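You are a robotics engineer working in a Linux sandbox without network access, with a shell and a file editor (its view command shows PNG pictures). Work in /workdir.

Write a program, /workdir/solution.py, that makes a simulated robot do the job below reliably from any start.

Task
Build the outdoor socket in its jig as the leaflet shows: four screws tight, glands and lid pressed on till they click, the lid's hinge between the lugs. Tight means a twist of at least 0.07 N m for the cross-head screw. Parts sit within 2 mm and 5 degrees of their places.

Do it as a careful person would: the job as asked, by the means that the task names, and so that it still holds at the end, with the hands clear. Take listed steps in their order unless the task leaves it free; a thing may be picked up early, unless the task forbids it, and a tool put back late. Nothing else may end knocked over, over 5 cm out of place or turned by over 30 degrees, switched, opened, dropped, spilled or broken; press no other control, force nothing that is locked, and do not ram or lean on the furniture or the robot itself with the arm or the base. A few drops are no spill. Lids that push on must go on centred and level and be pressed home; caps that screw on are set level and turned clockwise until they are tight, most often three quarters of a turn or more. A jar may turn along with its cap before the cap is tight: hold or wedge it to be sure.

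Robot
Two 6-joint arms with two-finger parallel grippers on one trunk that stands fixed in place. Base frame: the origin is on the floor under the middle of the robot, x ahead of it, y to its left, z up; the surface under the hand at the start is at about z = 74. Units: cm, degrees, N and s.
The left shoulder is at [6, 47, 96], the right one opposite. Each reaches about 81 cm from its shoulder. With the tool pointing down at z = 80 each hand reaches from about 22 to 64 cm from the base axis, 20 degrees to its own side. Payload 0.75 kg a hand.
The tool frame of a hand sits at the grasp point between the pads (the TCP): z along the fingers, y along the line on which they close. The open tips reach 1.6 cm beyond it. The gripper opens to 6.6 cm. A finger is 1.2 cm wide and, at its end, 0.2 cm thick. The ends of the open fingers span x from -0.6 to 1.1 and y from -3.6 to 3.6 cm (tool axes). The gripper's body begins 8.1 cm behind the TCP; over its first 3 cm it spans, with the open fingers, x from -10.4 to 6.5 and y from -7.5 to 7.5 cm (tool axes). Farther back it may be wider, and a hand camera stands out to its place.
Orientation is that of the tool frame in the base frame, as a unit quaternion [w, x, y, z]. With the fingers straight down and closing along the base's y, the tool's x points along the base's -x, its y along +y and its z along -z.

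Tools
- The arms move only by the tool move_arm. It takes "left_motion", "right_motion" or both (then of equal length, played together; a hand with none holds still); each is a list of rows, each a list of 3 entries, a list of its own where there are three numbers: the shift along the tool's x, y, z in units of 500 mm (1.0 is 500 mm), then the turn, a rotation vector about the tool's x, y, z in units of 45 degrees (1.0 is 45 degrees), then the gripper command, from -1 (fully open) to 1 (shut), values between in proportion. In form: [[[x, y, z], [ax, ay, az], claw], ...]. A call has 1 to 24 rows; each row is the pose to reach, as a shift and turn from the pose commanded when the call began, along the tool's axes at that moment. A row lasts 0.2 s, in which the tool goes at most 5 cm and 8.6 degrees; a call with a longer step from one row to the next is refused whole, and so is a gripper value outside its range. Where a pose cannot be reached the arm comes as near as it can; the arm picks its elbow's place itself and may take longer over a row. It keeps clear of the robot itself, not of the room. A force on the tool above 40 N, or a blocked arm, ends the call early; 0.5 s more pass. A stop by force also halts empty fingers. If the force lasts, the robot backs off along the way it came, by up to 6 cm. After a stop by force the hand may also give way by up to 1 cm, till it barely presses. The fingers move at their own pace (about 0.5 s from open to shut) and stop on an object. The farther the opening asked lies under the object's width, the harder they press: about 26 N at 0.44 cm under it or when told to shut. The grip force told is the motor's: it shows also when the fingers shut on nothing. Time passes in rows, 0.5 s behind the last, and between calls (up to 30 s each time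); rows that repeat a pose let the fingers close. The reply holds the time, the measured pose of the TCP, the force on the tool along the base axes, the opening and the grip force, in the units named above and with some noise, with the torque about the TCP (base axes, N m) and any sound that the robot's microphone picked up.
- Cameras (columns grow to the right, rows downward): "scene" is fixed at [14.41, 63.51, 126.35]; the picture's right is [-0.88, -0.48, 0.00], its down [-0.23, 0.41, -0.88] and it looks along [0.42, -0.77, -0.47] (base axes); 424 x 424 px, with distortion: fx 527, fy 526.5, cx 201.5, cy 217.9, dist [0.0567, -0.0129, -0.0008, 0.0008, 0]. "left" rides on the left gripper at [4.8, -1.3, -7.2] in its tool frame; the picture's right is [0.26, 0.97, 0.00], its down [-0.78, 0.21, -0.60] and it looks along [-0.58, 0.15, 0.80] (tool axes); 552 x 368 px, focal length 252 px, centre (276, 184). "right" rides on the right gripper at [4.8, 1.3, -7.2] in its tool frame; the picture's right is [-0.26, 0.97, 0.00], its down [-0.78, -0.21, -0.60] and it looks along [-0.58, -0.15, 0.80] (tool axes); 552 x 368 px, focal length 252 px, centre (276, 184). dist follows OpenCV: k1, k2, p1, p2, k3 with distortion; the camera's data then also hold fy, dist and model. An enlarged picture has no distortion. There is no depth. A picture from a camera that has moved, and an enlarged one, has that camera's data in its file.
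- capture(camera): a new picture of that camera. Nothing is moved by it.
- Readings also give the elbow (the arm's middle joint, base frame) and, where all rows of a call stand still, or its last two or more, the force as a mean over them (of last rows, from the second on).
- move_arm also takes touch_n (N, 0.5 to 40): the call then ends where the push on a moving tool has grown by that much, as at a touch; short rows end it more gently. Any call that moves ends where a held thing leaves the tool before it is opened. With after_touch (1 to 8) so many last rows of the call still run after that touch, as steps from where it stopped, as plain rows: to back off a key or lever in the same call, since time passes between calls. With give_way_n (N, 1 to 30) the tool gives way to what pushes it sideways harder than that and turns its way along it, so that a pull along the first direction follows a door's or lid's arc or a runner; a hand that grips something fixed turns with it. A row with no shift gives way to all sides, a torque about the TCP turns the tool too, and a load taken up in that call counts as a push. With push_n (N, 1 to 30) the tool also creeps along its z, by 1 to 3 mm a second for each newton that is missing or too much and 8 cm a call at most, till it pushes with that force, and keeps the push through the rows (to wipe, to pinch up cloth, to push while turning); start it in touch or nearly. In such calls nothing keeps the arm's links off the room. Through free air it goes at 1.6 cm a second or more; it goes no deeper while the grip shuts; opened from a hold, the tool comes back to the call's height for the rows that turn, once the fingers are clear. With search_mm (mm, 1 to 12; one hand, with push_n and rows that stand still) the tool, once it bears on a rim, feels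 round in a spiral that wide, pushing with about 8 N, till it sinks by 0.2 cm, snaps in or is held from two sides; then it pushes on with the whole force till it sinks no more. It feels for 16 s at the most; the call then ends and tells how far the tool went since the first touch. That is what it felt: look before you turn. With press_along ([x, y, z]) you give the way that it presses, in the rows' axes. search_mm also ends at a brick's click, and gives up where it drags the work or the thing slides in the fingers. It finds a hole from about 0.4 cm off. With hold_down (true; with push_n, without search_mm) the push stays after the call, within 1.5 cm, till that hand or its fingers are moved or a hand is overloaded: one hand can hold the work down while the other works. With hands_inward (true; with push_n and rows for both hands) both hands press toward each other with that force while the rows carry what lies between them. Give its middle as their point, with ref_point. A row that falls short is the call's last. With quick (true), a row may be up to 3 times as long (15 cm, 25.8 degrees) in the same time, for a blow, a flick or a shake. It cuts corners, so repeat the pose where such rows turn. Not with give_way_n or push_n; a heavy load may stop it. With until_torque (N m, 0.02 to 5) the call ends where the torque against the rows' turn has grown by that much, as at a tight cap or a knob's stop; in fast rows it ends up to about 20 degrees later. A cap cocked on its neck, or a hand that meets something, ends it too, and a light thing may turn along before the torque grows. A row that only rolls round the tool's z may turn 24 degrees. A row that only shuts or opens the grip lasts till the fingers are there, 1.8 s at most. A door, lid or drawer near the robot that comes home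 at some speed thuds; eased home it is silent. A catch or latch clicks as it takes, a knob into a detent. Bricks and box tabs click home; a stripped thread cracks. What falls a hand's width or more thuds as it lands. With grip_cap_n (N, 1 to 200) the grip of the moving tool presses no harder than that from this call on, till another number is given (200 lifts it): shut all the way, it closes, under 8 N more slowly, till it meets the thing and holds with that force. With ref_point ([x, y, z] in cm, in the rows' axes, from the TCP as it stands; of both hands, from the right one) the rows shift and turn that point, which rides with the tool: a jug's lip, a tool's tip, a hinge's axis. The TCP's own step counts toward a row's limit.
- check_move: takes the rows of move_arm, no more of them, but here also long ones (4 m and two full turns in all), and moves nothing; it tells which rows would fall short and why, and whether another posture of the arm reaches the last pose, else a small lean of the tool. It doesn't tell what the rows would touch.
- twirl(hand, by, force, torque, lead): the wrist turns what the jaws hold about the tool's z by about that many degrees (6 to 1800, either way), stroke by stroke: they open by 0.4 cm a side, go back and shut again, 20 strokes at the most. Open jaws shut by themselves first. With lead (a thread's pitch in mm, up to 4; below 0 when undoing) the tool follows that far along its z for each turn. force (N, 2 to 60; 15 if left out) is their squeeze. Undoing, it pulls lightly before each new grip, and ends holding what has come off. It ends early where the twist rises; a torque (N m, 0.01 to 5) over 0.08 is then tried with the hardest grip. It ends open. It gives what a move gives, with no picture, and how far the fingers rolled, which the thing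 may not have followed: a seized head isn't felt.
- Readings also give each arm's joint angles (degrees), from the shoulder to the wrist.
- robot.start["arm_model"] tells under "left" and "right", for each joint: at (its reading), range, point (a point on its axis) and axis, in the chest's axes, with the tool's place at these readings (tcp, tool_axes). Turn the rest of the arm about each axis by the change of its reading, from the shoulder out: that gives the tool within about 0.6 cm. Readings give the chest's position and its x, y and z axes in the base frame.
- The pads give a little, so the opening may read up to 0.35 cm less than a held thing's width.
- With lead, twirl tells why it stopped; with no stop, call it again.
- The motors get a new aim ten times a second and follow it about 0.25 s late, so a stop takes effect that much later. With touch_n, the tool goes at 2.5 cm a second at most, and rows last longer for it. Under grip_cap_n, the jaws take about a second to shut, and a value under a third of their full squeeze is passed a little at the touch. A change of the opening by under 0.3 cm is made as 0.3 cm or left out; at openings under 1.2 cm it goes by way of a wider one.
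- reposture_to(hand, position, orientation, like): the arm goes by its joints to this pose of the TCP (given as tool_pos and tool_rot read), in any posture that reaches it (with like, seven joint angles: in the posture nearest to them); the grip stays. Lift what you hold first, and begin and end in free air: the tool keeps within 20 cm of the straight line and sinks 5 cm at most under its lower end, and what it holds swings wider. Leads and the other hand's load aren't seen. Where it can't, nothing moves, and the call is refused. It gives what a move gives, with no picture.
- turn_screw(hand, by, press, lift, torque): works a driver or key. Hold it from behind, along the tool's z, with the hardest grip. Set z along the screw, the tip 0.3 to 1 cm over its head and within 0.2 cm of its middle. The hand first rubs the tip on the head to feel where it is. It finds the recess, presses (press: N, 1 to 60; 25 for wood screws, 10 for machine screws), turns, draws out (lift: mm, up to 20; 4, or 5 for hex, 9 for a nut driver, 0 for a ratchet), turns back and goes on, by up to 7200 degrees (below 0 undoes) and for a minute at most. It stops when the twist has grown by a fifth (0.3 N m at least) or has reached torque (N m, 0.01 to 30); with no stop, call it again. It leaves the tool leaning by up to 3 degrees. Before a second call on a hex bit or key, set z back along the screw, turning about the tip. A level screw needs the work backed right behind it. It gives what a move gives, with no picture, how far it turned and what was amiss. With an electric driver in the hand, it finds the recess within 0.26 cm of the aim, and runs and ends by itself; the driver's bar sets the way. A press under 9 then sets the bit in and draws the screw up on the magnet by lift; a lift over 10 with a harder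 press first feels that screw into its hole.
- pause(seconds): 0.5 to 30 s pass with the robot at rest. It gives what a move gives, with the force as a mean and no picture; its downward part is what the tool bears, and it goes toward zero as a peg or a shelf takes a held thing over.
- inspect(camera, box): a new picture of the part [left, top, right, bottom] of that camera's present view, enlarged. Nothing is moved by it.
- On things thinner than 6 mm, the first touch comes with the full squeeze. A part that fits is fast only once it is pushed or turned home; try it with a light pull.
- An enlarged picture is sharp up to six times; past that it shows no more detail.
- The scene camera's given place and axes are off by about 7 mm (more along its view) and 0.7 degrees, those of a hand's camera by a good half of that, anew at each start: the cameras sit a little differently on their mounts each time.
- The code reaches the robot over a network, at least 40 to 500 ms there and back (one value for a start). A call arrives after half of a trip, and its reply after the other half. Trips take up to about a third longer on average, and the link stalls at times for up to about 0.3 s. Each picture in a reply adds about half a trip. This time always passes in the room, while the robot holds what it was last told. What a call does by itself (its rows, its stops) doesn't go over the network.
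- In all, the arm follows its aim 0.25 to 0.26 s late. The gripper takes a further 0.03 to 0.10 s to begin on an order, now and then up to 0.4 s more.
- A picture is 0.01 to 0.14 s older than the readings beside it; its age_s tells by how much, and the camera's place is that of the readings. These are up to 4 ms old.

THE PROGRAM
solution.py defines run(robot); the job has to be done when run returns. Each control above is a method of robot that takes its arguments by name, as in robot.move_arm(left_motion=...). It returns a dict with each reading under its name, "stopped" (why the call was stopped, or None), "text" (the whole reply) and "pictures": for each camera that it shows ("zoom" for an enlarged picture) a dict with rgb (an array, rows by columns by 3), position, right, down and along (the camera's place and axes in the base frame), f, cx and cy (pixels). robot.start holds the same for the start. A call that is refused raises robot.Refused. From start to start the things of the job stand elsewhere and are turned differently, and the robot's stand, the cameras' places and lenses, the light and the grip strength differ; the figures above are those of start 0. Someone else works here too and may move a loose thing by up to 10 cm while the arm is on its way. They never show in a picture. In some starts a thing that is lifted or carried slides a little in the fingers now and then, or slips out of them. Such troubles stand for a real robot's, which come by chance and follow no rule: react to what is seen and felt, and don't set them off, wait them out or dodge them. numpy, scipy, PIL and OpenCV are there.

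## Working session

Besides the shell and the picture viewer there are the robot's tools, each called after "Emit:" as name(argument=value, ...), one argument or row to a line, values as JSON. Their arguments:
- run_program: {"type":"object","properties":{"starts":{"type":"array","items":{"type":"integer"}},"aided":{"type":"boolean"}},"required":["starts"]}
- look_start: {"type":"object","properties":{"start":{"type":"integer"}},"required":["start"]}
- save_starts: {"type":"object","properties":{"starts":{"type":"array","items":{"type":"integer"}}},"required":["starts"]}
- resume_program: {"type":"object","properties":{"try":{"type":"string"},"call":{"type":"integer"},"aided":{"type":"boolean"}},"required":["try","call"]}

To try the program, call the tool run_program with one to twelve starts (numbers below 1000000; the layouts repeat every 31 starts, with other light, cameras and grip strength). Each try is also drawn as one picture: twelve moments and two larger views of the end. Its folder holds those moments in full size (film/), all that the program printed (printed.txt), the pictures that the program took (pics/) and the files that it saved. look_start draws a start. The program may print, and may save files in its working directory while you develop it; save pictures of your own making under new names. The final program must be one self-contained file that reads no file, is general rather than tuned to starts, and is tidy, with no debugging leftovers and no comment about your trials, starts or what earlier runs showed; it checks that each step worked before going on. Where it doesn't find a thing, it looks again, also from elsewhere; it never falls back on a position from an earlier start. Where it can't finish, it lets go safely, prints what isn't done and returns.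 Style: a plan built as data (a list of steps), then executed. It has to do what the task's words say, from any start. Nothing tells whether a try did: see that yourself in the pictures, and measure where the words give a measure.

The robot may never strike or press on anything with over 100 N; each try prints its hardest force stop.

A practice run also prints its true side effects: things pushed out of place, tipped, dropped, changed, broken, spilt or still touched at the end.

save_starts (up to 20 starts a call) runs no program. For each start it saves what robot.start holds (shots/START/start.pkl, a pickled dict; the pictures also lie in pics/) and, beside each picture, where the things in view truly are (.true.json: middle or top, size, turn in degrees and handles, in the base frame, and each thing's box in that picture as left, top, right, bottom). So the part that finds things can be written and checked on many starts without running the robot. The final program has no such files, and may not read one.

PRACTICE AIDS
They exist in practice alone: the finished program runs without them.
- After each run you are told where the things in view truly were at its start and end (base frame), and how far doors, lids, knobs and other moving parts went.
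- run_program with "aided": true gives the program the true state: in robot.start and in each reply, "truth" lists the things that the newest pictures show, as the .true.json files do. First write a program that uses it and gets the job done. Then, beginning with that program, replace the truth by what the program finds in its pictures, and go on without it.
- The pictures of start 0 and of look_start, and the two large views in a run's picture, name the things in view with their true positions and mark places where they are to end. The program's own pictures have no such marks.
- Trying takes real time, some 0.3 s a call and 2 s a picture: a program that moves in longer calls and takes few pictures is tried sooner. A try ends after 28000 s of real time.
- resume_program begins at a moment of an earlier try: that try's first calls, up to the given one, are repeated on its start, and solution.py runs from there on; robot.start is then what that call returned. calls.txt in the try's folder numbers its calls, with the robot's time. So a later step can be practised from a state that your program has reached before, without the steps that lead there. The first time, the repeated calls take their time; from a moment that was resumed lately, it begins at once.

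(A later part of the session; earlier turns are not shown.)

```bash
cd /workdir; ls; ls src dev runs; wc -l src/*
```

```text
dev
pics
runs
shots
solution.py
src
start0
dev:
base0.py
e1.py
lib.py
m.py
u.py

runs:
003_start10
004_start15
005_start15
006_start15
007_start15
008_start0
008_start1
008_start28
009_start0
009_start28

src:
10_geom.py
20_shape.py
30_vision.py
40_parts.py
50_arm.py
   93 src/10_geom.py
  136 src/20_shape.py
  208 src/30_vision.py
   82 src/40_parts.py
  158 src/50_arm.py
  677 total
```

```bash
cd /workdir; cat src/10_geom.py src/50_arm.py
```

```text
"""Builds the outdoor socket in its jig.

Lengths are in cm and angles in degrees.  Poses are 4x4 matrices.  Every part has a
frame that is parallel to the jig's once the part is in place: x toward the lugs,
y along the glands, z up.
"""
import itertools

import cv2
import numpy as np
from scipy.spatial import ConvexHull
from scipy.spatial.transform import Rotation

inv = np.linalg.inv
norm = np.linalg.norm
X, Y, Z = np.eye(3)
TABLE = 74.0
CORNERS = [(-1, -1), (-1, 1), (1, 1), (1, -1)]


# ---------------------------------------------------------------- geometry

def rot(vector):
    """Rotation matrix of a rotation vector."""
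    return cv2.Rodrigues(np.radians(np.asarray(vector, float)))[0]


def rotvec(R):
    return np.degrees(Rotation.from_matrix(R[:3, :3]).as_rotvec())


def pose(p=(0, 0, 0), R=None):
    T = np.eye(4)
    T[:3, 3] = p
    if R is not None:
        T[:3, :3] = R[:3, :3]
    return T


def turned(vector):
    return pose(R=rot(vector))


def flat(x, y, z, yaw=0.0):
    return pose((x, y, z), rot(Z * yaw))


def apply(T, points):
    return np.asarray(points, float) @ T[:3, :3].T + T[:3, 3]


def unit(v):
    return v / np.maximum(norm(v, axis=-1, keepdims=True), 1e-12)


def wrap(angle, period=360.0):
    return (angle + period / 2) % period - period / 2


def yaw_of(T):
    return np.degrees(np.arctan2(T[1, 0] - T[0, 1], T[0, 0] + T[1, 1]))


def angle_between(a, b):
    return np.degrees(np.arctan2(norm(np.cross(a, b)), a @ b))


def swing(a, b):
    """The smallest rotation that takes direction a to direction b."""
    return rot(unit(np.cross(a, b)) * angle_between(a, b))


def levelled(T, z=None):
    return flat(T[0, 3], T[1, 3], T[2, 3] if z is None else z, yaw_of(T))


def twist(d):
    """Pose of a six-vector: shift, then rotation vector."""
    return pose(d[:3], rot(d[3:]))


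def untwist(T):
    return np.r_[T[:3, 3], rotvec(T)]


def between(A, B, t):
    return A @ twist(untwist(inv(A) @ B) * t)


def pointing(yaw, lean):
    """Tool axes with the fingers down, leaning by `lean` toward the heading `yaw`."""
    return rot(Z * yaw) @ rot(-Y * lean) @ np.diag([-1.0, 1.0, -1.0])


# ---------------------------------------------------------------- the arms

class Trouble(Exception):
    """A step did not go as it should."""


class Slipped(Trouble):
    """What the hand held has left it."""


OPEN = 6.6
TOOL_AXES = np.array([[0.0, 0, 1], [0, 1, 0], [-1, 0, 0]])
# Joints: heading, upper arm's pitch, elbow's bend, forearm's roll, wrist's pitch, wrist's roll.
JOINT_LOW = np.array([-170, -175, 12, -170, -100, -170.0])
JOINT_HIGH = np.array([170, -11, 160, 170, 121, 170.0])
FRICTION = np.array([0.38, 0.8, 0.65, 0.25, 0.25, 0.3])      # half of each joint's dead band
STIFFNESS = np.array([100.0, 100, 100, 30, 30, 30])          # N cm per degree
FINE = np.array([0.02, 0.02, 0.03, 0.08, 0.06, 0.15])        # errors not worth a move


def about(axis, angle):
    c, s = np.cos(np.radians(angle)), np.sin(np.radians(angle))
    return np.array([[[1, 0, 0], [0, c, -s], [0, s, c]], [[c, 0, s], [0, 1, 0], [-s, 0, c]],
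                     [[c, -s, 0], [s, c, 0], [0, 0, 1]]][axis])


class Arm:
    """One arm, steered by its joints so that their friction and softness can be made up for.

    Poses here are those that the motors read.
    """

    def __init__(self, robot, side):
        self.robot, self.side = robot, side
        self.sign = 1 if side == 'right' else -1
        model = robot.start['arm_model'][side]
        points = np.array(model['point'])
        self.shoulder = points[1] + robot.start['chest position']
        self.upper, self.fore = norm(points[3] - points[1]), norm(points[5] - points[3])
        self.hand = norm(model['tcp'] - points[5])
        self.sounds = []
        self.read(robot.start)
        self.aim, self.claw = self.q.copy(), -1.0
        self.bias, self.band, self.way = np.zeros(6), FRICTION.copy(), np.zeros(6)

    def read(self, reply):
        w, x, y, z = reply[self.side + '_tool_rot']
        self.T = pose(reply[self.side + '_tool_pos'], Rotation.from_quat([x, y, z, w]).as_matrix())
        wrist = np.array(reply[self.side + '_joint angles'][4:]) * (self.sign, 1, self.sign)
        self.q = self.solve(self.T, np.r_[0, 0, 0, wrist], check=False)
        self.width = reply[self.side + '_grip_width']
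        self.force = np.array(reply[self.side + '_wrist_force'])
        self.reply = reply

    def links(self, q):
        """The tool's pose, and a point on each joint's axis with the axis."""
        base = about(2, q[0])
        elbow = self.shoulder + base @ about(1, q[1])[:, 0] * self.upper
        fore = base @ about(1, q[1] + q[2])
        wrist = elbow + fore[:, 0] * self.fore
        rolled = fore @ about(0, q[3])
        hand = rolled @ about(1, q[4]) @ about(0, q[5])
        points = np.array([self.shoulder, self.shoulder, elbow, wrist, wrist, wrist])
        axes = np.array([Z, base[:, 1], base[:, 1], fore[:, 0], rolled[:, 1], hand[:, 0]])
        return pose(wrist + hand[:, 0] * self.hand, hand @ TOOL_AXES), points, axes

    def tool(self, q):
        return self.links(q)[0]

    def solve(self, T, near=None, check=True):
        """Joint angles for a tool pose, the wrist as near to `near` as may be; None if there are none."""
        near = self.q if near is None else near
        v = T[:3, 3] - T[:3, 2] * self.hand - self.shoulder
        c = (v @ v - self.upper ** 2 - self.fore ** 2) / (2 * self.upper * self.fore)
        bend = np.arccos(np.clip(c, -1, 1))
        pitch = -np.arctan2(v[2], np.hypot(v[0], v[1])) - np.arctan2(
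            self.fore * np.sin(bend), self.upper + self.fore * np.cos(bend))
        arm = np.degrees([np.arctan2(v[1], v[0]), pitch, bend])
        W = (about(2, arm[0]) @ about(1, arm[1] + arm[2])).T @ T[:3, :3] @ TOOL_AXES.T
        wrist = np.degrees([np.arctan2(W[1, 0], -W[2, 0]), np.arccos(np.clip(W[0, 0], -1, 1)),
                            np.arctan2(W[0, 1], W[0, 2])])
        both = [np.r_[arm, wrist], np.r_[arm, wrap(wrist * (1, -1, 1) + (180, 0, 180))]]
        both = [q for q in both if not check or np.all((q > JOINT_LOW) & (q < JOINT_HIGH))]
        return min(both, key=lambda q: np.abs(q - near)[3:] @ (1, 1, 0.3), default=None)

    def give(self, q, force, point):
        """How far the joints yield to a force that the tool exerts at a point of its frame."""
        T, points, axes = self.links(q)
        return np.sum(axes * np.cross(apply(T, point) - points, force), 1) / STIFFNESS

    def send(self, aims, rest=1, **options):
        """Has the motors run through these joint angles.  Tells why they stopped early, if so."""
        path = [self.aim]
        for q in aims:
            for pieces in itertools.count(1):
                piece = [path[-1] + (q - path[-1]) * k / pieces for k in range(pieces + 1)]
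                tools = [self.tool(p) for p in piece]
                steps = np.array([untwist(inv(a) @ b) for a, b in zip(tools, tools[1:])])
                if norm(steps[:, :3], axis=1).max() < 4.5 and norm(steps[:, 3:], axis=1).max() < 8:
                    break
            path += piece[1:]
        path = path[1:] + path[-1:] * rest
        for first in range(0, len(path), 21):
            part = path[first:first + 21]
            start = inv(self.tool(self.aim))
            steps = [untwist(start @ self.tool(q)) for q in part]
            rows = [[(d[:3] / 50).tolist(), (d[3:] / 45).tolist(), float(self.claw)] for d in steps]
            reply = self.robot.move_arm(**{self.side + '_motion': rows}, **options)
            self.read(reply)
            self.aim = part[-1].copy()
            if reply['stopped']:
                self.aim = self.q.copy()
                return reply['stopped']
        return None

    def follow(self, path, loads=None, learn=True, rest=1, **options):
        """Runs the joints along a path, each aimed ahead by its friction and by its load."""
        before, last, aims = self.q, self.q, []
        way, lead = np.zeros(6), np.zeros(6)
        for k, q in enumerate(path):
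            moving = np.abs(q - last) > FINE
            way = np.where(moving, np.sign(q - last), way)
            lead = way * self.band - self.bias + (0 if loads is None else loads[k])
            if k == 0 and len(path) > 1:
                aims.append(self.q + lead)
            aims.append(q + lead)
            last = np.where(moving, q, last)
        stopped = self.send(aims, rest, **options)
        if learn and not stopped:
            self.learn(path[-1], before, way)
        return stopped

    def learn(self, goal, before, way):
        """Corrects the picture of each joint's dead band by where the joint has come to rest."""
        stuck = (self.q - before) * way < 0.6 * FINE
        miss = (self.q - goal - np.where(stuck, way * 0.08, 0)) * np.abs(way)
        back = (way * self.way < 0) & (np.abs(goal - before).max() < 6)
        band = np.clip(self.band - back * way * miss / 2, 0.3 * FRICTION, 2.2 * FRICTION)
        self.bias += miss + way * (band - self.band)
        self.band = band
        self.way = np.where(way != 0, way, self.way)

    def line(self, T, step):
        """Joint angles along the straight way to a pose."""
        d = untwist(inv(self.T) @ T)
        count = int(np.ceil(max(norm(d[:3]) / step, norm(d[3:]) / (3 * step), 1e-3)))
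        path = [self.q]
        for k in range(1, count + 1):
            path.append(self.solve(between(self.T, T, k / count), path[-1]))
            if path[-1] is None or np.abs(path[-1] - path[-2]).max() > 40:
                raise Trouble('the %s arm cannot go straight to where it should' % self.side)
        return path[1:]

    def miss(self, T, point=(0, 0, 1.6)):
        """How far a point of the tool is from where it would be at pose T."""
        return norm(apply(self.T, point) - apply(T, point))
```

```bash
cd /workdir; cat src/20_shape.py src/30_vision.py
```

```text
# ---------------------------------------------------------------- shapes

# Where two materials meet, the one that comes first here tells the edge's look:
# weights of log red, green and blue that give a higher sum on its side.
LOOKS = {
    'blue': (-0.7, 0.0, 0.7), 'red': (0.7, -0.7, 0.0), 'yellow': (0.3, 0.3, -0.6),
    'hole': (0.0, -0.3, -0.7), 'black': (-0.6, -0.4, 0.0), 'white': (-0.5, 0.0, 1.2),
    'bright': (0.0, 0.3, 0.7), 'slate': (-0.9, -0.2, 0.2), 'steel': (-0.7, 0.0, 1.1),
    'brown': (-0.2, -0.8, 0.0), 'wood': (0.0, 0.0, 0.0), 'plain': (0.0, 0.0, 0.0),
}
MATERIAL = {name: i for i, name in enumerate(LOOKS)}
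LOOK = np.array(list(LOOKS.values()), np.float32)


def ring(radius, n=32, at=(0, 0), phase=0.0):
    a = np.radians(phase + np.arange(n) * 360 / n)
    return np.c_[np.cos(a), np.sin(a)] * radius + at


def rounded(hx, hy, r=0.0, at=(0, 0), n=5):
    """Outline of a rectangle with round corners, anticlockwise."""
    out = []
    for k, (sx, sy) in enumerate([(1, 1), (-1, 1), (-1, -1), (1, -1)]):
        a = np.radians(90 * k + np.linspace(0, 90, n if r else 1))
        out.append(np.c_[sx * (hx - r) + r * np.cos(a), sy * (hy - r) + r * np.sin(a)])
    return np.vstack(out) + at


def at_height(outline, z):
    return np.c_[outline, np.full(len(outline), z)]


def prism(outline, z0, z1):
    return np.vstack([at_height(outline, z0), at_height(outline, z1)])


def lathe(profile, n=32, at=(0, 0)):
    return np.vstack([at_height(ring(r, n, at), z) for r, z in profile])


def bevelled(hx, hy, z0, z1, r, at=(0, 0)):
    """A block with all of its edges rounded."""
    out = []
    for a in np.radians([0, 30, 60, 85]):
        cut, rise = r * (1 - np.cos(a)), r * (1 - np.sin(a))
        out.append(prism(rounded(hx - cut, hy - cut, r - cut, at, 4), z0 + rise, z1 - rise))
    return np.vstack(out)


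class Solid:
    """A convex piece of a shape.  `show`: 0 only hides, 1 gives its outline, 2 creases too."""

    def __init__(self, points, material, show=2):
        hull = ConvexHull(points)
        self.points = hull.points[hull.vertices]
        self.material, self.show = MATERIAL[material], show
        eq = hull.equations
        self.planes = eq[np.unique(eq.round(5), axis=0, return_index=True)[1]]
        face, k = np.nonzero(hull.neighbors > np.arange(len(eq))[:, None])
        other = hull.neighbors[face, k]
        bend = np.sum(eq[face, :3] * eq[other, :3], 1)
        keep = bend < 0.99999
        face, k, other = face[keep], k[keep], other[keep]
        self.a = hull.points[hull.simplices[face, (k + 1) % 3]]
        self.b = hull.points[hull.simplices[face, (k + 2) % 3]]
        self.faces = eq[face], eq[other]
        self.sharp = bend[keep] < 0.6

    def edges(self, eye):
        """Ends of the edges that may show, a direction across each, and its being a crease."""
        one, two = (f[:, :3] @ eye + f[:, 3] > 0 for f in self.faces)
        crease = one & two & self.sharp & (self.show > 1)
        keep = ((one != two) | crease) & (self.show > 0)
        out = np.where(crease[:, None], self.faces[0][:, :3] - self.faces[1][:, :3],
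                       self.faces[0][:, :3] + self.faces[1][:, :3])
        return self.a[keep], self.b[keep], out[keep], crease[keep]


class Mark:
    """A closed outline on a face.  With a depth it is a hole that one sees through."""

    def __init__(self, outline, z, material, frame=None, depth=0.0, inside=True):
        frame = np.eye(4) if frame is None else frame
        self.a = apply(frame, at_height(outline, z))
        self.b = np.roll(self.a, -1, 0)
        self.up = frame[:3, 2]
        self.out = unit(np.cross(self.b - self.a, self.up))
        self.material, self.depth, self.inside = MATERIAL[material], depth, inside

    def edges(self, eye):
        """Ends of the edges, the direction away from the material, and how far each is sunk."""
        sight = unit(eye - self.a)
        rise = sight @ self.up
        far_wall = (np.sum(sight * self.out, 1) < 0) * self.depth
        keep = rise > 0.3
        if self.depth:
            centre = self.a.mean(0)
            shift = (sight / np.maximum(rise, 0.1)[:, None] - self.up) * self.depth
            moved = self.a + np.where(far_wall[:, None] > 0, shift, -shift)
            keep &= norm(moved - centre, axis=1) < norm(self.a - centre, axis=1)
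        out = self.out if self.inside else -self.out
        return self.a[keep], self.b[keep], out[keep], far_wall[keep]


class Shape:
    """Convex solids and marks in one frame."""

    def __init__(self, solids, marks=()):
        self.solids, self.marks = list(solids), list(marks)
        self.points = np.vstack([s.points for s in self.solids])
        self.low, self.high = self.points.min(0), self.points.max(0)
        self.centre = (self.low + self.high) / 2
        self.planes = np.vstack([s.planes for s in self.solids]).astype(np.float32)
        self.first = np.cumsum([0] + [len(s.planes) for s in self.solids])[:-1]
        self.materials = np.array([s.material for s in self.solids])
        for s in self.solids:
            for one, two in (s.faces, s.faces[::-1]):
                s.sharp &= self.distance((s.a + s.b) / 2 + 0.03 * one[:, :3] - 0.02 * two[:, :3]) > 0

    def cast(self, eye, rays):
        """For each ray eye + t * ray: the first t at which it hits, and the material there."""
        height = self.planes[:, :3] @ eye.astype(np.float32) + self.planes[:, 3]
        rate = self.planes[:, :3] @ rays.T.astype(np.float32)
        rate[rate == 0] = 1e-9
        t = -height[:, None] / rate
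        enter = np.maximum.reduceat(np.where(rate < 0, t, -np.inf), self.first)
        leave = np.minimum.reduceat(np.where(rate > 0, t, np.inf), self.first)
        enter[(enter >= leave) | (enter < 0)] = np.inf
        return enter.min(0), self.materials[enter.argmin(0)]

    def distance(self, points):
        """How far outside the points are (a lower bound near corners; below 0 inside)."""
        height = self.planes[:, :3] @ points.T.astype(np.float32) + self.planes[:, 3:]
        return np.maximum.reduceat(height, self.first).min(0)


# ---------------------------------------------------------------- vision

class Picture:
    """One picture, with the camera's pose as the robot reads it."""

    def __init__(self, data):
        self.rgb = data['rgb']
        self.f, self.centre = float(data['f']), np.array([data['cx'], data['cy']], float) - 0.5
        axes = np.c_[data['right'], data['down'], data['along']]
        self.T = pose(data['position'], Rotation.from_matrix(axes).as_matrix())
        self.size = np.array(self.rgb.shape[1::-1])
        self.smooth = cv2.GaussianBlur(self.rgb.astype(np.float32), (0, 0), 0.8)

    def pixels(self, points):
        """Pixels of points that are given in the camera's frame."""
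        return points[..., :2] / np.maximum(points[..., 2:], 0.1) * self.f + self.centre

    def rays(self, pixels):
        d = (np.asarray(pixels, float) - self.centre) / self.f
        return np.concatenate([d, np.ones_like(d[..., :1])], -1)

    def holds(self, pixels, margin=3):
        return np.all((pixels >= margin) & (pixels < self.size - 1 - margin), -1)

    def colours(self, pixels):
        pixels = pixels.astype(np.float32)
        return cv2.remap(self.smooth, pixels[..., 0], pixels[..., 1], cv2.INTER_LINEAR,
                         borderMode=cv2.BORDER_REPLICATE)


def cast(scene, rays):
    """Depth, material and number of the shape that each ray of the camera meets."""
    depth = np.full(len(rays), np.inf)
    material = np.full(len(rays), MATERIAL['wood'])
    owner = np.full(len(rays), -1)
    for i, (shape, T) in enumerate(scene):
        back = inv(T)
        d, m = shape.cast(back[:3, 3], rays @ back[:3, :3].T)
        near = d < depth
        depth[near], material[near], owner[near] = d[near], m[near], i
    return depth, material, owner


def along_edges(pic, T, a, b, spacing):
    """Evenly spaced points on the segments a-b, and the segment that each lies on."""
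    length = norm(pic.pixels(apply(T, a)) - pic.pixels(apply(T, b)), axis=1)
    length = np.minimum(length, 1500) * (np.minimum(apply(T, a)[:, 2], apply(T, b)[:, 2]) > 1)
    ends = np.cumsum(length)
    s = np.arange(spacing / 2, ends[-1] if len(ends) else 0, spacing)
    i = np.searchsorted(ends, s)
    return b[i] + (a[i] - b[i]) * ((ends[i] - s) / length[i])[:, None], i


class Outline:
    """The edges that a shape at pose T (camera frame) shows among other shapes."""

    def __init__(self, pic, shape, T, others=(), spacing=4.0):
        eye = inv(T)[:3, 3]
        rows = []
        for piece in shape.solids + shape.marks:
            a, b, out, extra = piece.edges(eye)
            if len(a):
                sunk = extra[:, None] * piece.up if isinstance(piece, Mark) else np.zeros_like(a)
                kind = np.full(len(a), 2) if isinstance(piece, Mark) else extra
                rows.append(np.c_[a, b, out, sunk, kind, np.full(len(a), piece.material)])
        rows = np.vstack(rows)
        top, i = along_edges(pic, T, rows[:, 0:3], rows[:, 3:6], spacing)
        seen = pic.holds(pic.pixels(apply(T, top)))
        top, rows = top[seen], rows[i[seen]]
        self.P, self.D = top - rows[:, 9:12], unit(rows[:, 3:6] - rows[:, 0:3])
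        kind, material = rows[:, 12].astype(int), rows[:, 13].astype(int)
        u, n = self.project(pic, T)
        outward = pic.pixels(apply(T, self.P + 0.01 * rows[:, 6:9])) - u
        self.D[np.sum(outward * n, 1) < 0] *= -1
        n = self.project(pic, T)[1]
        C = apply(T, top)
        u, z, count = pic.pixels(C), C[:, 2], len(C)
        scene = [(shape, T)] + list(others)
        depth, met, owner = cast(scene, pic.rays(np.vstack([u - 1.2 * n, u + 1.2 * n])))
        d_in, d_out, m_in, m_out = depth[:count], depth[count:], met[:count], met[count:]
        slack = 0.03 + 5 * z / pic.f
        free = np.minimum(d_in, d_out) > z - slack
        own = (d_in < z + 6 * slack) & (owner[:count] == 0)
        m_in = np.where(kind == 2, material, m_in)
        differs = (m_in != m_out) | (kind == 2)
        mine = (m_in <= m_out) | (kind == 2)
        self.look = np.where(mine[:, None], LOOK[m_in], -LOOK[m_out]) * differs[:, None]
        keep = free & ((kind == 2) | own & (differs | (kind == 1) | (d_out > z + 0.25 + slack)))
        dark = (MATERIAL['black'], MATERIAL['slate'])
        keep &= ~(np.isin(m_in, dark) & np.isin(m_out, dark) & (kind != 2))
        keep &= ~((kind == 1) & (m_in != material))
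        if others:
            wide = cast(others, pic.rays(np.vstack([u - 5 * n, u + 5 * n])))[0].reshape(2, -1)
            keep &= wide.min(0) > z - 0.6
        self.P, self.D, self.look = self.P[keep], self.D[keep], self.look[keep]
        self.signed = self.look.any(1)

    def project(self, pic, T):
        """Pixels of the points, and the edges' outward normals there."""
        u = pic.pixels(apply(T, self.P))
        t = unit(pic.pixels(apply(T, self.P + 0.01 * self.D)) - u)
        return u, np.c_[t[:, 1], -t[:, 0]]

    def slopes(self, pic, T, pivot):
        """How far each point moves along its normal per cm and per degree about the pivot."""
        u, n = self.project(pic, T)
        C = apply(T, self.P)
        g = np.c_[n, -np.sum(n * C[:, :2], 1) / C[:, 2]] * (pic.f / C[:, 2:])
        g = g @ T[:3, :3]
        return np.c_[g, np.radians(np.cross(self.P - pivot, g))]

    def search(self, pic, T, reach):
        """Edges of the picture across each point: their offsets and how well they suit."""
        u, n = self.project(pic, T)
        s = np.arange(-reach - 3, reach + 4)
        t = np.c_[-n[:, 1], n[:, 0]]
        line = u[:, None] + s[:, None] * n[:, None]
        c = sum(pic.colours(line + k * t[:, None]) for k in (-1.5, 0, 1.5)) / 3
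        step = np.log(c[:, :-4] + 10) - np.log(c[:, 4:] + 10)
        slope = c[:, 1:-3] - c[:, 3:-1]
        plain = np.where(self.signed[:, None], 0.25, 0.6) * norm(step, axis=2) / 1.7
        suits = np.einsum('nsk,nk->ns', step, self.look)
        suits = np.where(self.signed[:, None], np.maximum(suits, plain * 0.6), plain)
        g = norm(slope, axis=2)
        left, mid, right = g[:, :-2], g[:, 1:-1], g[:, 2:]
        peak = (mid >= left) & (mid > right)
        offset = s[3:-3] + np.where(peak, 0.5 * (left - right) / np.minimum(left - 2 * mid + right, -1e-6), 0)
        suits = suits[:, 1:-1] ** 2
        return u, n, offset, peak * suits / (suits + 0.15 ** 2) * pic.holds(line[:, 3:-3], 1)


class Fit:
    """A pose in the camera's frame, with the share of the outline that the picture bears out."""

    def __init__(self, T, score=0.0, count=0, info=None):
        self.T, self.score, self.count = T, score, count
        self.info = np.zeros((6, 6)) if info is None else info


def spread(across, up, tilt, yaw):
    """Prior weights for a pose that is known to so many cm and degrees in its own axes."""
    return np.diag(1 / np.array([across, across, up, tilt, tilt, yaw], float) ** 2)


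def refine(pic, shape, T, others=(), prior=None, mean=None, widths=(5, 2.5, 1.2, 0.8), spacing=4.0):
    """Moves a pose till the shape's outline lies on the picture's edges."""
    prior = spread(1, 1, 5, 8) if prior is None else prior
    mean = T if mean is None else mean
    fit = Fit(T)
    for width in widths:
        outline = Outline(pic, shape, T, others, spacing)
        if len(outline.P) < 8:
            return Fit(T)
        for _ in range(2):
            _, _, offset, weight = outline.search(pic, T, int(2.5 * width + 2))
            J = outline.slopes(pic, T, np.zeros(3))
            away, d = untwist(inv(mean) @ T), np.zeros(6)
            for _ in range(6):
                near = weight * np.exp(-0.5 * ((offset - (J @ d)[:, None]) / width) ** 2)
                total = near.sum(1)
                w = total / (total + 0.25) / (0.6 + width) ** 2
                aim = np.sum(near * offset, 1) / np.maximum(total, 1e-9)
                info = (J.T * w) @ J
                d = np.linalg.solve(info + prior, (J.T * w) @ aim - prior @ away)
            T = T @ twist(d)
        share = np.where(outline.signed, 1.0, 0.3)
        fit = Fit(T, float(np.minimum(near.max(1) * 1.3, 1) @ share / share.sum()), len(J), info)
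    return fit


def sweep(pic, shape, guesses, reach, others=(), grain=2.0, keep=1):
    """Slides each guessed pose across the picture by up to `reach` pixels; gives the best ones.

    The picture is shrunk by `grain` for this.
    """
    small = cv2.resize(pic.smooth, None, fx=1 / grain, fy=1 / grain, interpolation=cv2.INTER_AREA)
    small = cv2.GaussianBlur(np.log(small + 10), (0, 0), 0.8)
    gx, gy = (cv2.Sobel(small, cv2.CV_32F, *d) / 3 for d in ((1, 0), (0, 1)))
    k = int(np.ceil(reach / grain))
    maps, found = {}, []

    def response(look, sector):
        if (look, sector) not in maps:
            a = sector * np.pi / 8
            g = -(gx * np.cos(a) + gy * np.sin(a)), gx * np.sin(a) - gy * np.cos(a)
            across, along = (v @ np.float32(look) if any(look) else norm(v, axis=2) * 0.35 for v in g)
            v = np.maximum(across - 0.8 * np.abs(along), 0) ** 2
            maps[look, sector] = np.pad(v / (v + 0.12 ** 2), k + 1)
        return maps[look, sector]

    for T in guesses:
        outline = Outline(pic, shape, T, others, 3.0 * grain)
        if len(outline.P) < 8:
            continue
        u, n = outline.project(pic, T)
        u = np.clip((u + 0.5) / grain, 0, np.array(small.shape[1::-1]) - 1).astype(int) + 1
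        sectors = np.round(np.arctan2(n[:, 1], n[:, 0]) * 8 / np.pi).astype(int) % 16
        share = np.where(outline.signed, 1.0, 0.3)
        total = np.zeros((2 * k + 1, 2 * k + 1), np.float32)
        for (i, j), look, sector, w in zip(u, outline.look.tolist(), sectors, share):
            total += w * response(tuple(look), sector)[j:j + 2 * k + 1, i:i + 2 * k + 1]
        j, i = np.unravel_index(total.argmax(), total.shape)
        centre = apply(T, shape.centre)
        ray = pic.rays(pic.pixels(centre) + np.array([i - k, j - k]) * grain)
        found.append(Fit(pose(R=swing(centre, ray)) @ T, float(total[j, i] / (share.sum() + 5))))
    return sorted(found, key=lambda f: -f.score)[:keep]
```

```bash
cd /workdir; cat src/40_parts.py dev/lib.py dev/e1.py dev/m.py
```

```text
# ---------------------------------------------------------------- the things

HOLE = 2.29          # the screw holes lie this far off both axes
BOX_HEIGHT = 5.0
GLAND_HEIGHT = 2.5   # of the gland holes' middle in the box
PLATE = 76.0         # height of the jig's plate


def make_jig():
    inner, outer, leg, top = 3.04, 3.79, 1.89, 5.53
    solids = [Solid(bevelled(6.1, 6.1, TABLE - PLATE, 0, 0.15), 'slate', 1)]
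    section = [(inner, 0), (outer, 0), (outer, top), (inner + 0.25, top), (inner, top - 0.6)]
    for sx, sy in CORNERS:
        bolt = lathe([(0.455, 0), (0.37, 0.09), (0.14, 0.15)], 16, (sx * 5.08, sy * 5.08))
        wall = np.array([(a, b, z) for a, z in section for b in (leg, a)])
        solids += [Solid(bolt, 'bright', 1), Solid(wall * (sx, sy, 1), 'steel'),
                   Solid(wall[:, [1, 0, 2]] * (sx, sy, 1), 'steel')]
    return Shape(solids)


def make_box():
    inner, outline = 2.705, rounded(3, 3, 0.55)
    solids, marks, mouth = [Solid(prism(outline, 0, 0.3), 'white', 1)], [], []
    wall = np.vstack([outline[outline[:, 0] >= np.abs(outline[:, 1]) - 1e-6], [(inner, inner), (inner, -inner)]])
    arc = ring(0.44, 16, (HOLE, HOLE))[12:7:-1]
    boss = np.vstack([[(inner, HOLE - 0.44)], arc, [(HOLE - 0.44, inner)]])
    for k in range(4):
        F = turned(Z * 90 * k)
        solids.append(Solid(apply(F, prism(wall, 0, BOX_HEIGHT)), 'white', 1))
        solids.append(Solid(apply(F, prism(np.vstack([boss, [(inner, inner)]]), 0, BOX_HEIGHT)), 'white', 0))
        marks.append(Mark(ring(0.2, 16, (HOLE, HOLE)), BOX_HEIGHT, 'hole', F))
        mouth.append(boss @ F[:2, :2].T)
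    marks.append(Mark(np.vstack(mouth), BOX_HEIGHT, 'hole'))
    for side in (-1, 1):
        F = pose(Z * GLAND_HEIGHT, rot(X * 90 * side))
        marks += [Mark(ring(0.95, 24), 3, 'plain', F), Mark(ring(0.95, 24), -inner, 'plain', F)]
    return Shape(solids, marks)


def make_strip():
    marks = [Mark(ring(0.25, 16, (1.11 * i, 0.41 * j)), 1.4, 'hole') for i in (-1, 0, 1) for j in (-1, 1)]
    marks += [Mark(ring(0.22, 16, (1.11 * i, 0)), 0.8, 'hole', pose(Z * 0.56, rot(X * 90 * j)))
              for i in (-1, 0, 1) for j in (-1, 1)]
    return Shape([Solid(bevelled(1.7, 0.8, 0, 1.4, 0.12), 'white', 1)], marks)


def make_gasket():
    holes = [ring(2.6, 48)] + [ring(0.287, 16, (HOLE * sx, HOLE * sy)) for sx, sy in CORNERS]
    return Shape([Solid(prism(rounded(3, 3, 0.59), 0, 0.2), 'black', 1)],
                 [Mark(h, 0.2, 'black', depth=0.2, inside=False) for h in holes])


def make_insert():
    """Its origin lies on the underside of the flange."""
    solids = [Solid(prism(rounded(3, 3, 0.6), 0, 0.4), 'blue'), Solid(lathe([(2.31, 0.4), (2.31, 1.11)], 48), 'blue'),
              Solid(lathe([(2.0, -2.9), (2.0, 0)], 12), 'black', 0)]
    solids += [Solid(bevelled(0.4, 0.16, 0.3, 1.5, 0.1, (2.8, 1.2 * s)), 'blue', 1) for s in (-1, 1)]
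    return Shape(solids, [Mark(ring(0.227, 16, (HOLE * sx, HOLE * sy)), 0.4, 'blue', inside=False) for sx, sy in CORNERS])


def make_lid():
    return Shape([Solid(lathe([(2.65, 0), (2.65, 0.8), (2.605, 0.905), (2.5, 0.95)], 48), 'blue', 1),
                  Solid(bevelled(0.42, 0.91, 0.37, 1.15, 0.12, (2.72, 0)), 'blue', 1),
                  Solid(bevelled(0.6, 0.87, 0.3, 0.74, 0.05, (-2.58, 0)), 'blue', 1)])


def make_fingers(opening):
    """The fingers in the tool's frame.  Only their straight front part gives an outline."""
    solids = []
    for s in (-1, 1):
        def section(back):
            return [(x, s * (opening / 2 + y), 1.6 - back) for x in (-0.11 - 0.36 * back, 0.86 + 0.205 * back)
                    for y in (0.1 * back, 0.23 + 0.432 * back)]
        root = [(x, s * (opening / 2 + y), z) for x, z in ((-2.7, -4.3), (2.9, -3.7), (2.9, -4.8), (2.1, -6.8), (-2.1, -6.8))
                for y in (0.6, 2.7)]
        solids += [Solid(section(0) + section(3.6), 'black', 1), Solid(section(3.5) + root, 'black', 0)]
    return Shape(solids)


JIG, BOX, STRIP, GASKET, INSERT, LID = make_jig(), make_box(), make_strip(), make_gasket(), make_insert(), make_lid()

import glob,sys
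sys.path.insert(0,'/workdir/dev')
from u import save,mont,load,truth
import pickle,json,time
import os
for _f in sorted(glob.glob('/workdir/src/*.py')):
    if os.path.basename(_f)<os.environ.get('UPTO','89'): exec(compile(open(_f).read(),_f,'exec'))
np.set_printoptions(suppress=True,linewidth=200,precision=3)
def picfile(run,i):
    f=glob.glob(f'/workdir/runs/{run:03d}_*/pics/{i:03d}_*.png')[0]
    d=json.load(open(f[:-3]+'json')); d['rgb']=cv2.imread(f)[...,::-1].copy(); return Picture(d)
def draw(pic,items,k=2,crop=True,gain=1.0):
    im=cv2.resize(np.clip(pic.rgb*float(gain),0,255).astype(np.uint8),None,fx=k,fy=k,interpolation=cv2.INTER_CUBIC); us=[]
    for i,(sh,T) in enumerate(items):
        o=Outline(pic,sh,T,[x for j,x in enumerate(items) if j!=i],3.0)
        if not len(o.P): continue
        u,n,off,w=o.search(pic,T,3); g=(w*np.exp(-.5*(off/1.)**2)).max(1)
        if i==0: us=u
        for p,q,sg in zip(u,g,o.signed):
            c=((0,255,0) if sg else (0,255,255)) if q>.3 else ((255,0,0) if sg else (255,0,255))
            x,y=np.round((p+.5)*k-.5).astype(int); im[max(y,0):y+2,max(x,0):x+2]=c
    if crop and len(us):
        a=np.maximum((us.min(0)-15)*k,0).astype(int); b=((us.max(0)+15)*k).astype(int); im=im[a[1]:b[1],a[0]:b[0]]
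    return im
def tune(make,par,free,obs,iters=6,widths=(3,1.5,1),step=0.01,verbose=True,prior=None):
    "obs: list of [pic,T,others]; refines poses and the shape's parameters together"
    for it in range(iters):
        wd=widths[min(it*len(widths)//iters,len(widths)-1)]
        sh=make(**par); H=np.eye(len(free))/0.3**2; b=np.zeros(len(free))
        shp=[make(**{**par,k:par[k]+step}) for k in free]; sc=[]
        from scipy.spatial import cKDTree
        for ob in obs:
            pic=ob[0]; f=refine(pic,sh,ob[1],ob[2],widths=(wd,),prior=prior); ob[1]=T=f.T; sc.append(f.score)
            o=Outline(pic,sh,T,ob[2],2.0); u,n,off,w=o.search(pic,T,int(2.5*wd+2))
            near=w*np.exp(-.5*(off/wd)**2); tot=near.sum(1); r=(near*off).sum(1)/np.maximum(tot,1e-9); W=tot/(tot+.25)
            J=o.slopes(pic,T,np.zeros(3)); K=[]
            for s2 in shp:
                o2=Outline(pic,s2,T,ob[2],2.0); u2,n2=o2.project(pic,T)
                dd,ii=cKDTree(np.c_[u2,n2*6]).query(np.c_[u,n*6])
                K.append(np.where(dd<2.5,np.sum((u2[ii]-u)*unit(n+n2[ii]),1)/step,0))
            K=np.array(K).T; A=(J.T*W)@J+(np.eye(6)*1e-3 if prior is None else prior); B=(J.T*W)@K; Ai=inv(A)
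            H+=(K.T*W)@K-B.T@Ai@B; b+=(K.T*W)@r-B.T@Ai@((J.T*W)@r)
        d=np.linalg.solve(H,b)
        for k,x in zip(free,d): par[k]+=float(np.clip(x,-.15,.15))
    if verbose: print({k:round(v,3) for k,v in par.items()},'\n sd',np.sqrt(np.diag(inv(H))),'\n scores',np.round(sc,2))
    return par
def rectify(pic,T,o,a,b,ra,rb,ppc=40,gain=1.,grid=1.):
    "plane o+a*s+b*t in the frame T (camera frame); s to the right, t upward"
    s=np.arange(ra[0],ra[1],1/ppc); t=np.arange(rb[1],rb[0],-1/ppc); S,Tt=np.meshgrid(s,t)
    u=pic.pixels(apply(T,np.array(o)+S[...,None]*np.array(a)+Tt[...,None]*np.array(b))).astype(np.float32)
    im=np.clip(cv2.remap(pic.rgb,u[...,0],u[...,1],cv2.INTER_CUBIC)*float(gain),0,255).astype(np.uint8)
    for x in np.arange(np.ceil(ra[0]/grid)*grid,ra[1],grid):
        i=int(round((x-ra[0])*ppc)); im[::4,min(i,im.shape[1]-1)]=(255,0,0) if abs(x)<1e-6 else (0,255,0); cv2.putText(im,f'{x:g}',(i+1,10),0,.35,(255,255,0))
    for y in np.arange(np.ceil(rb[0]/grid)*grid,rb[1],grid):
        j=int(round((rb[1]-y)*ppc)); im[min(j,im.shape[0]-1),::4]=(255,0,0) if abs(y)<1e-6 else (0,255,0); cv2.putText(im,f'{y:g}',(0,j-1),0,.35,(255,255,0))
    return im
np.set_printoptions(suppress=True,linewidth=200,precision=2)
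def run(robot):
    L=Arm(robot,'left'); R=Arm(robot,'right'); D=[]
    def rec(tag): D.append((tag,R.q.copy(),R.aim.copy(),R.force.copy(),np.array(R.reply['right_moment'])))
    print(R.q,robot.start['right_joint angles'],L.q,robot.start['left_joint angles'])
    L.follow([L.solve(pose((30,28,104),pointing(-30,0)))])
    rng=np.random.default_rng(0)
    for base in (pose((48,-7,90),pointing(0,28)),pose((45,-10,96),pointing(20,75)@rot(Z*160))):
        R.follow([R.solve(base)],rest=2); print('big',R.q,R.miss(base),R.bias,R.reply['right_joint angles'])
        for k in range(9):
            T=pose(rng.normal(size=3)*(.15 if k%3 else 1.))@base; out=[]
            for it in range(6):
                R.follow(R.line(T,.5)); out.append(R.miss(T)); rec('free')
                if out[-1]<.03: break
            print(np.array(out),R.band,R.bias)
    T=pose((33,-33,90),pointing(30,20)); R.follow([R.solve(T)],rest=2)
    R.claw=1; T=pose((25,-35,77),pointing(30,20)); R.follow(R.line(T,2),rest=3)
    T=pose((25,-35,74.5),pointing(30,20)); R.follow(R.line(T,.3),learn=False); print(R.T[:3,3],R.force)
    q=R.q.copy()
    for f in (2,5,8,12,16,20,25,30):
        s=R.send([q-R.bias+R.give(q,-Z*f,(0.4,0,1.6))],rest=3); rec('press'); print(f,R.T[:3,3],R.force,R.reply['right_moment'],R.q-R.aim,s)
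        if s: break
    R.follow(R.line(pose((25,-35,85),pointing(30,20)),1)); print(R.T[:3,3])
    pickle.dump(D,open('log.pkl','wb'))
import pickle
import sys,glob; sys.path.insert(0,'/workdir/dev')
from u import *
# usage: m.py run ncol scale idx...
run=glob.glob(f'/workdir/runs/{int(sys.argv[1]):03d}_*')[0]
fs=sorted(glob.glob(run+'/pics/*.png'))
sel=[]
for a in sys.argv[4:]:
    if '-' in a: lo,hi=map(int,a.split('-')); sel+=[f for f in fs if lo<=int(f.split('/')[-1].split('_')[0])<=hi]
    else: sel+=[f for f in fs if int(f.split('/')[-1].split('_')[0])==int(a)]
ims=[]
for f in sel:
    im=cv2.imread(f); sc=float(sys.argv[3])
    if sc!=1: im=cv2.resize(im,None,fx=sc,fy=sc,interpolation=cv2.INTER_CUBIC if sc>1 else cv2.INTER_AREA)
    cv2.putText(im,f.split('/')[-1][:-4],(2,12),0,.45,(0,255,255),1); ims.append(im)
cv2.imwrite('/tmp/a.png',mont(ims,int(sys.argv[2])))
```

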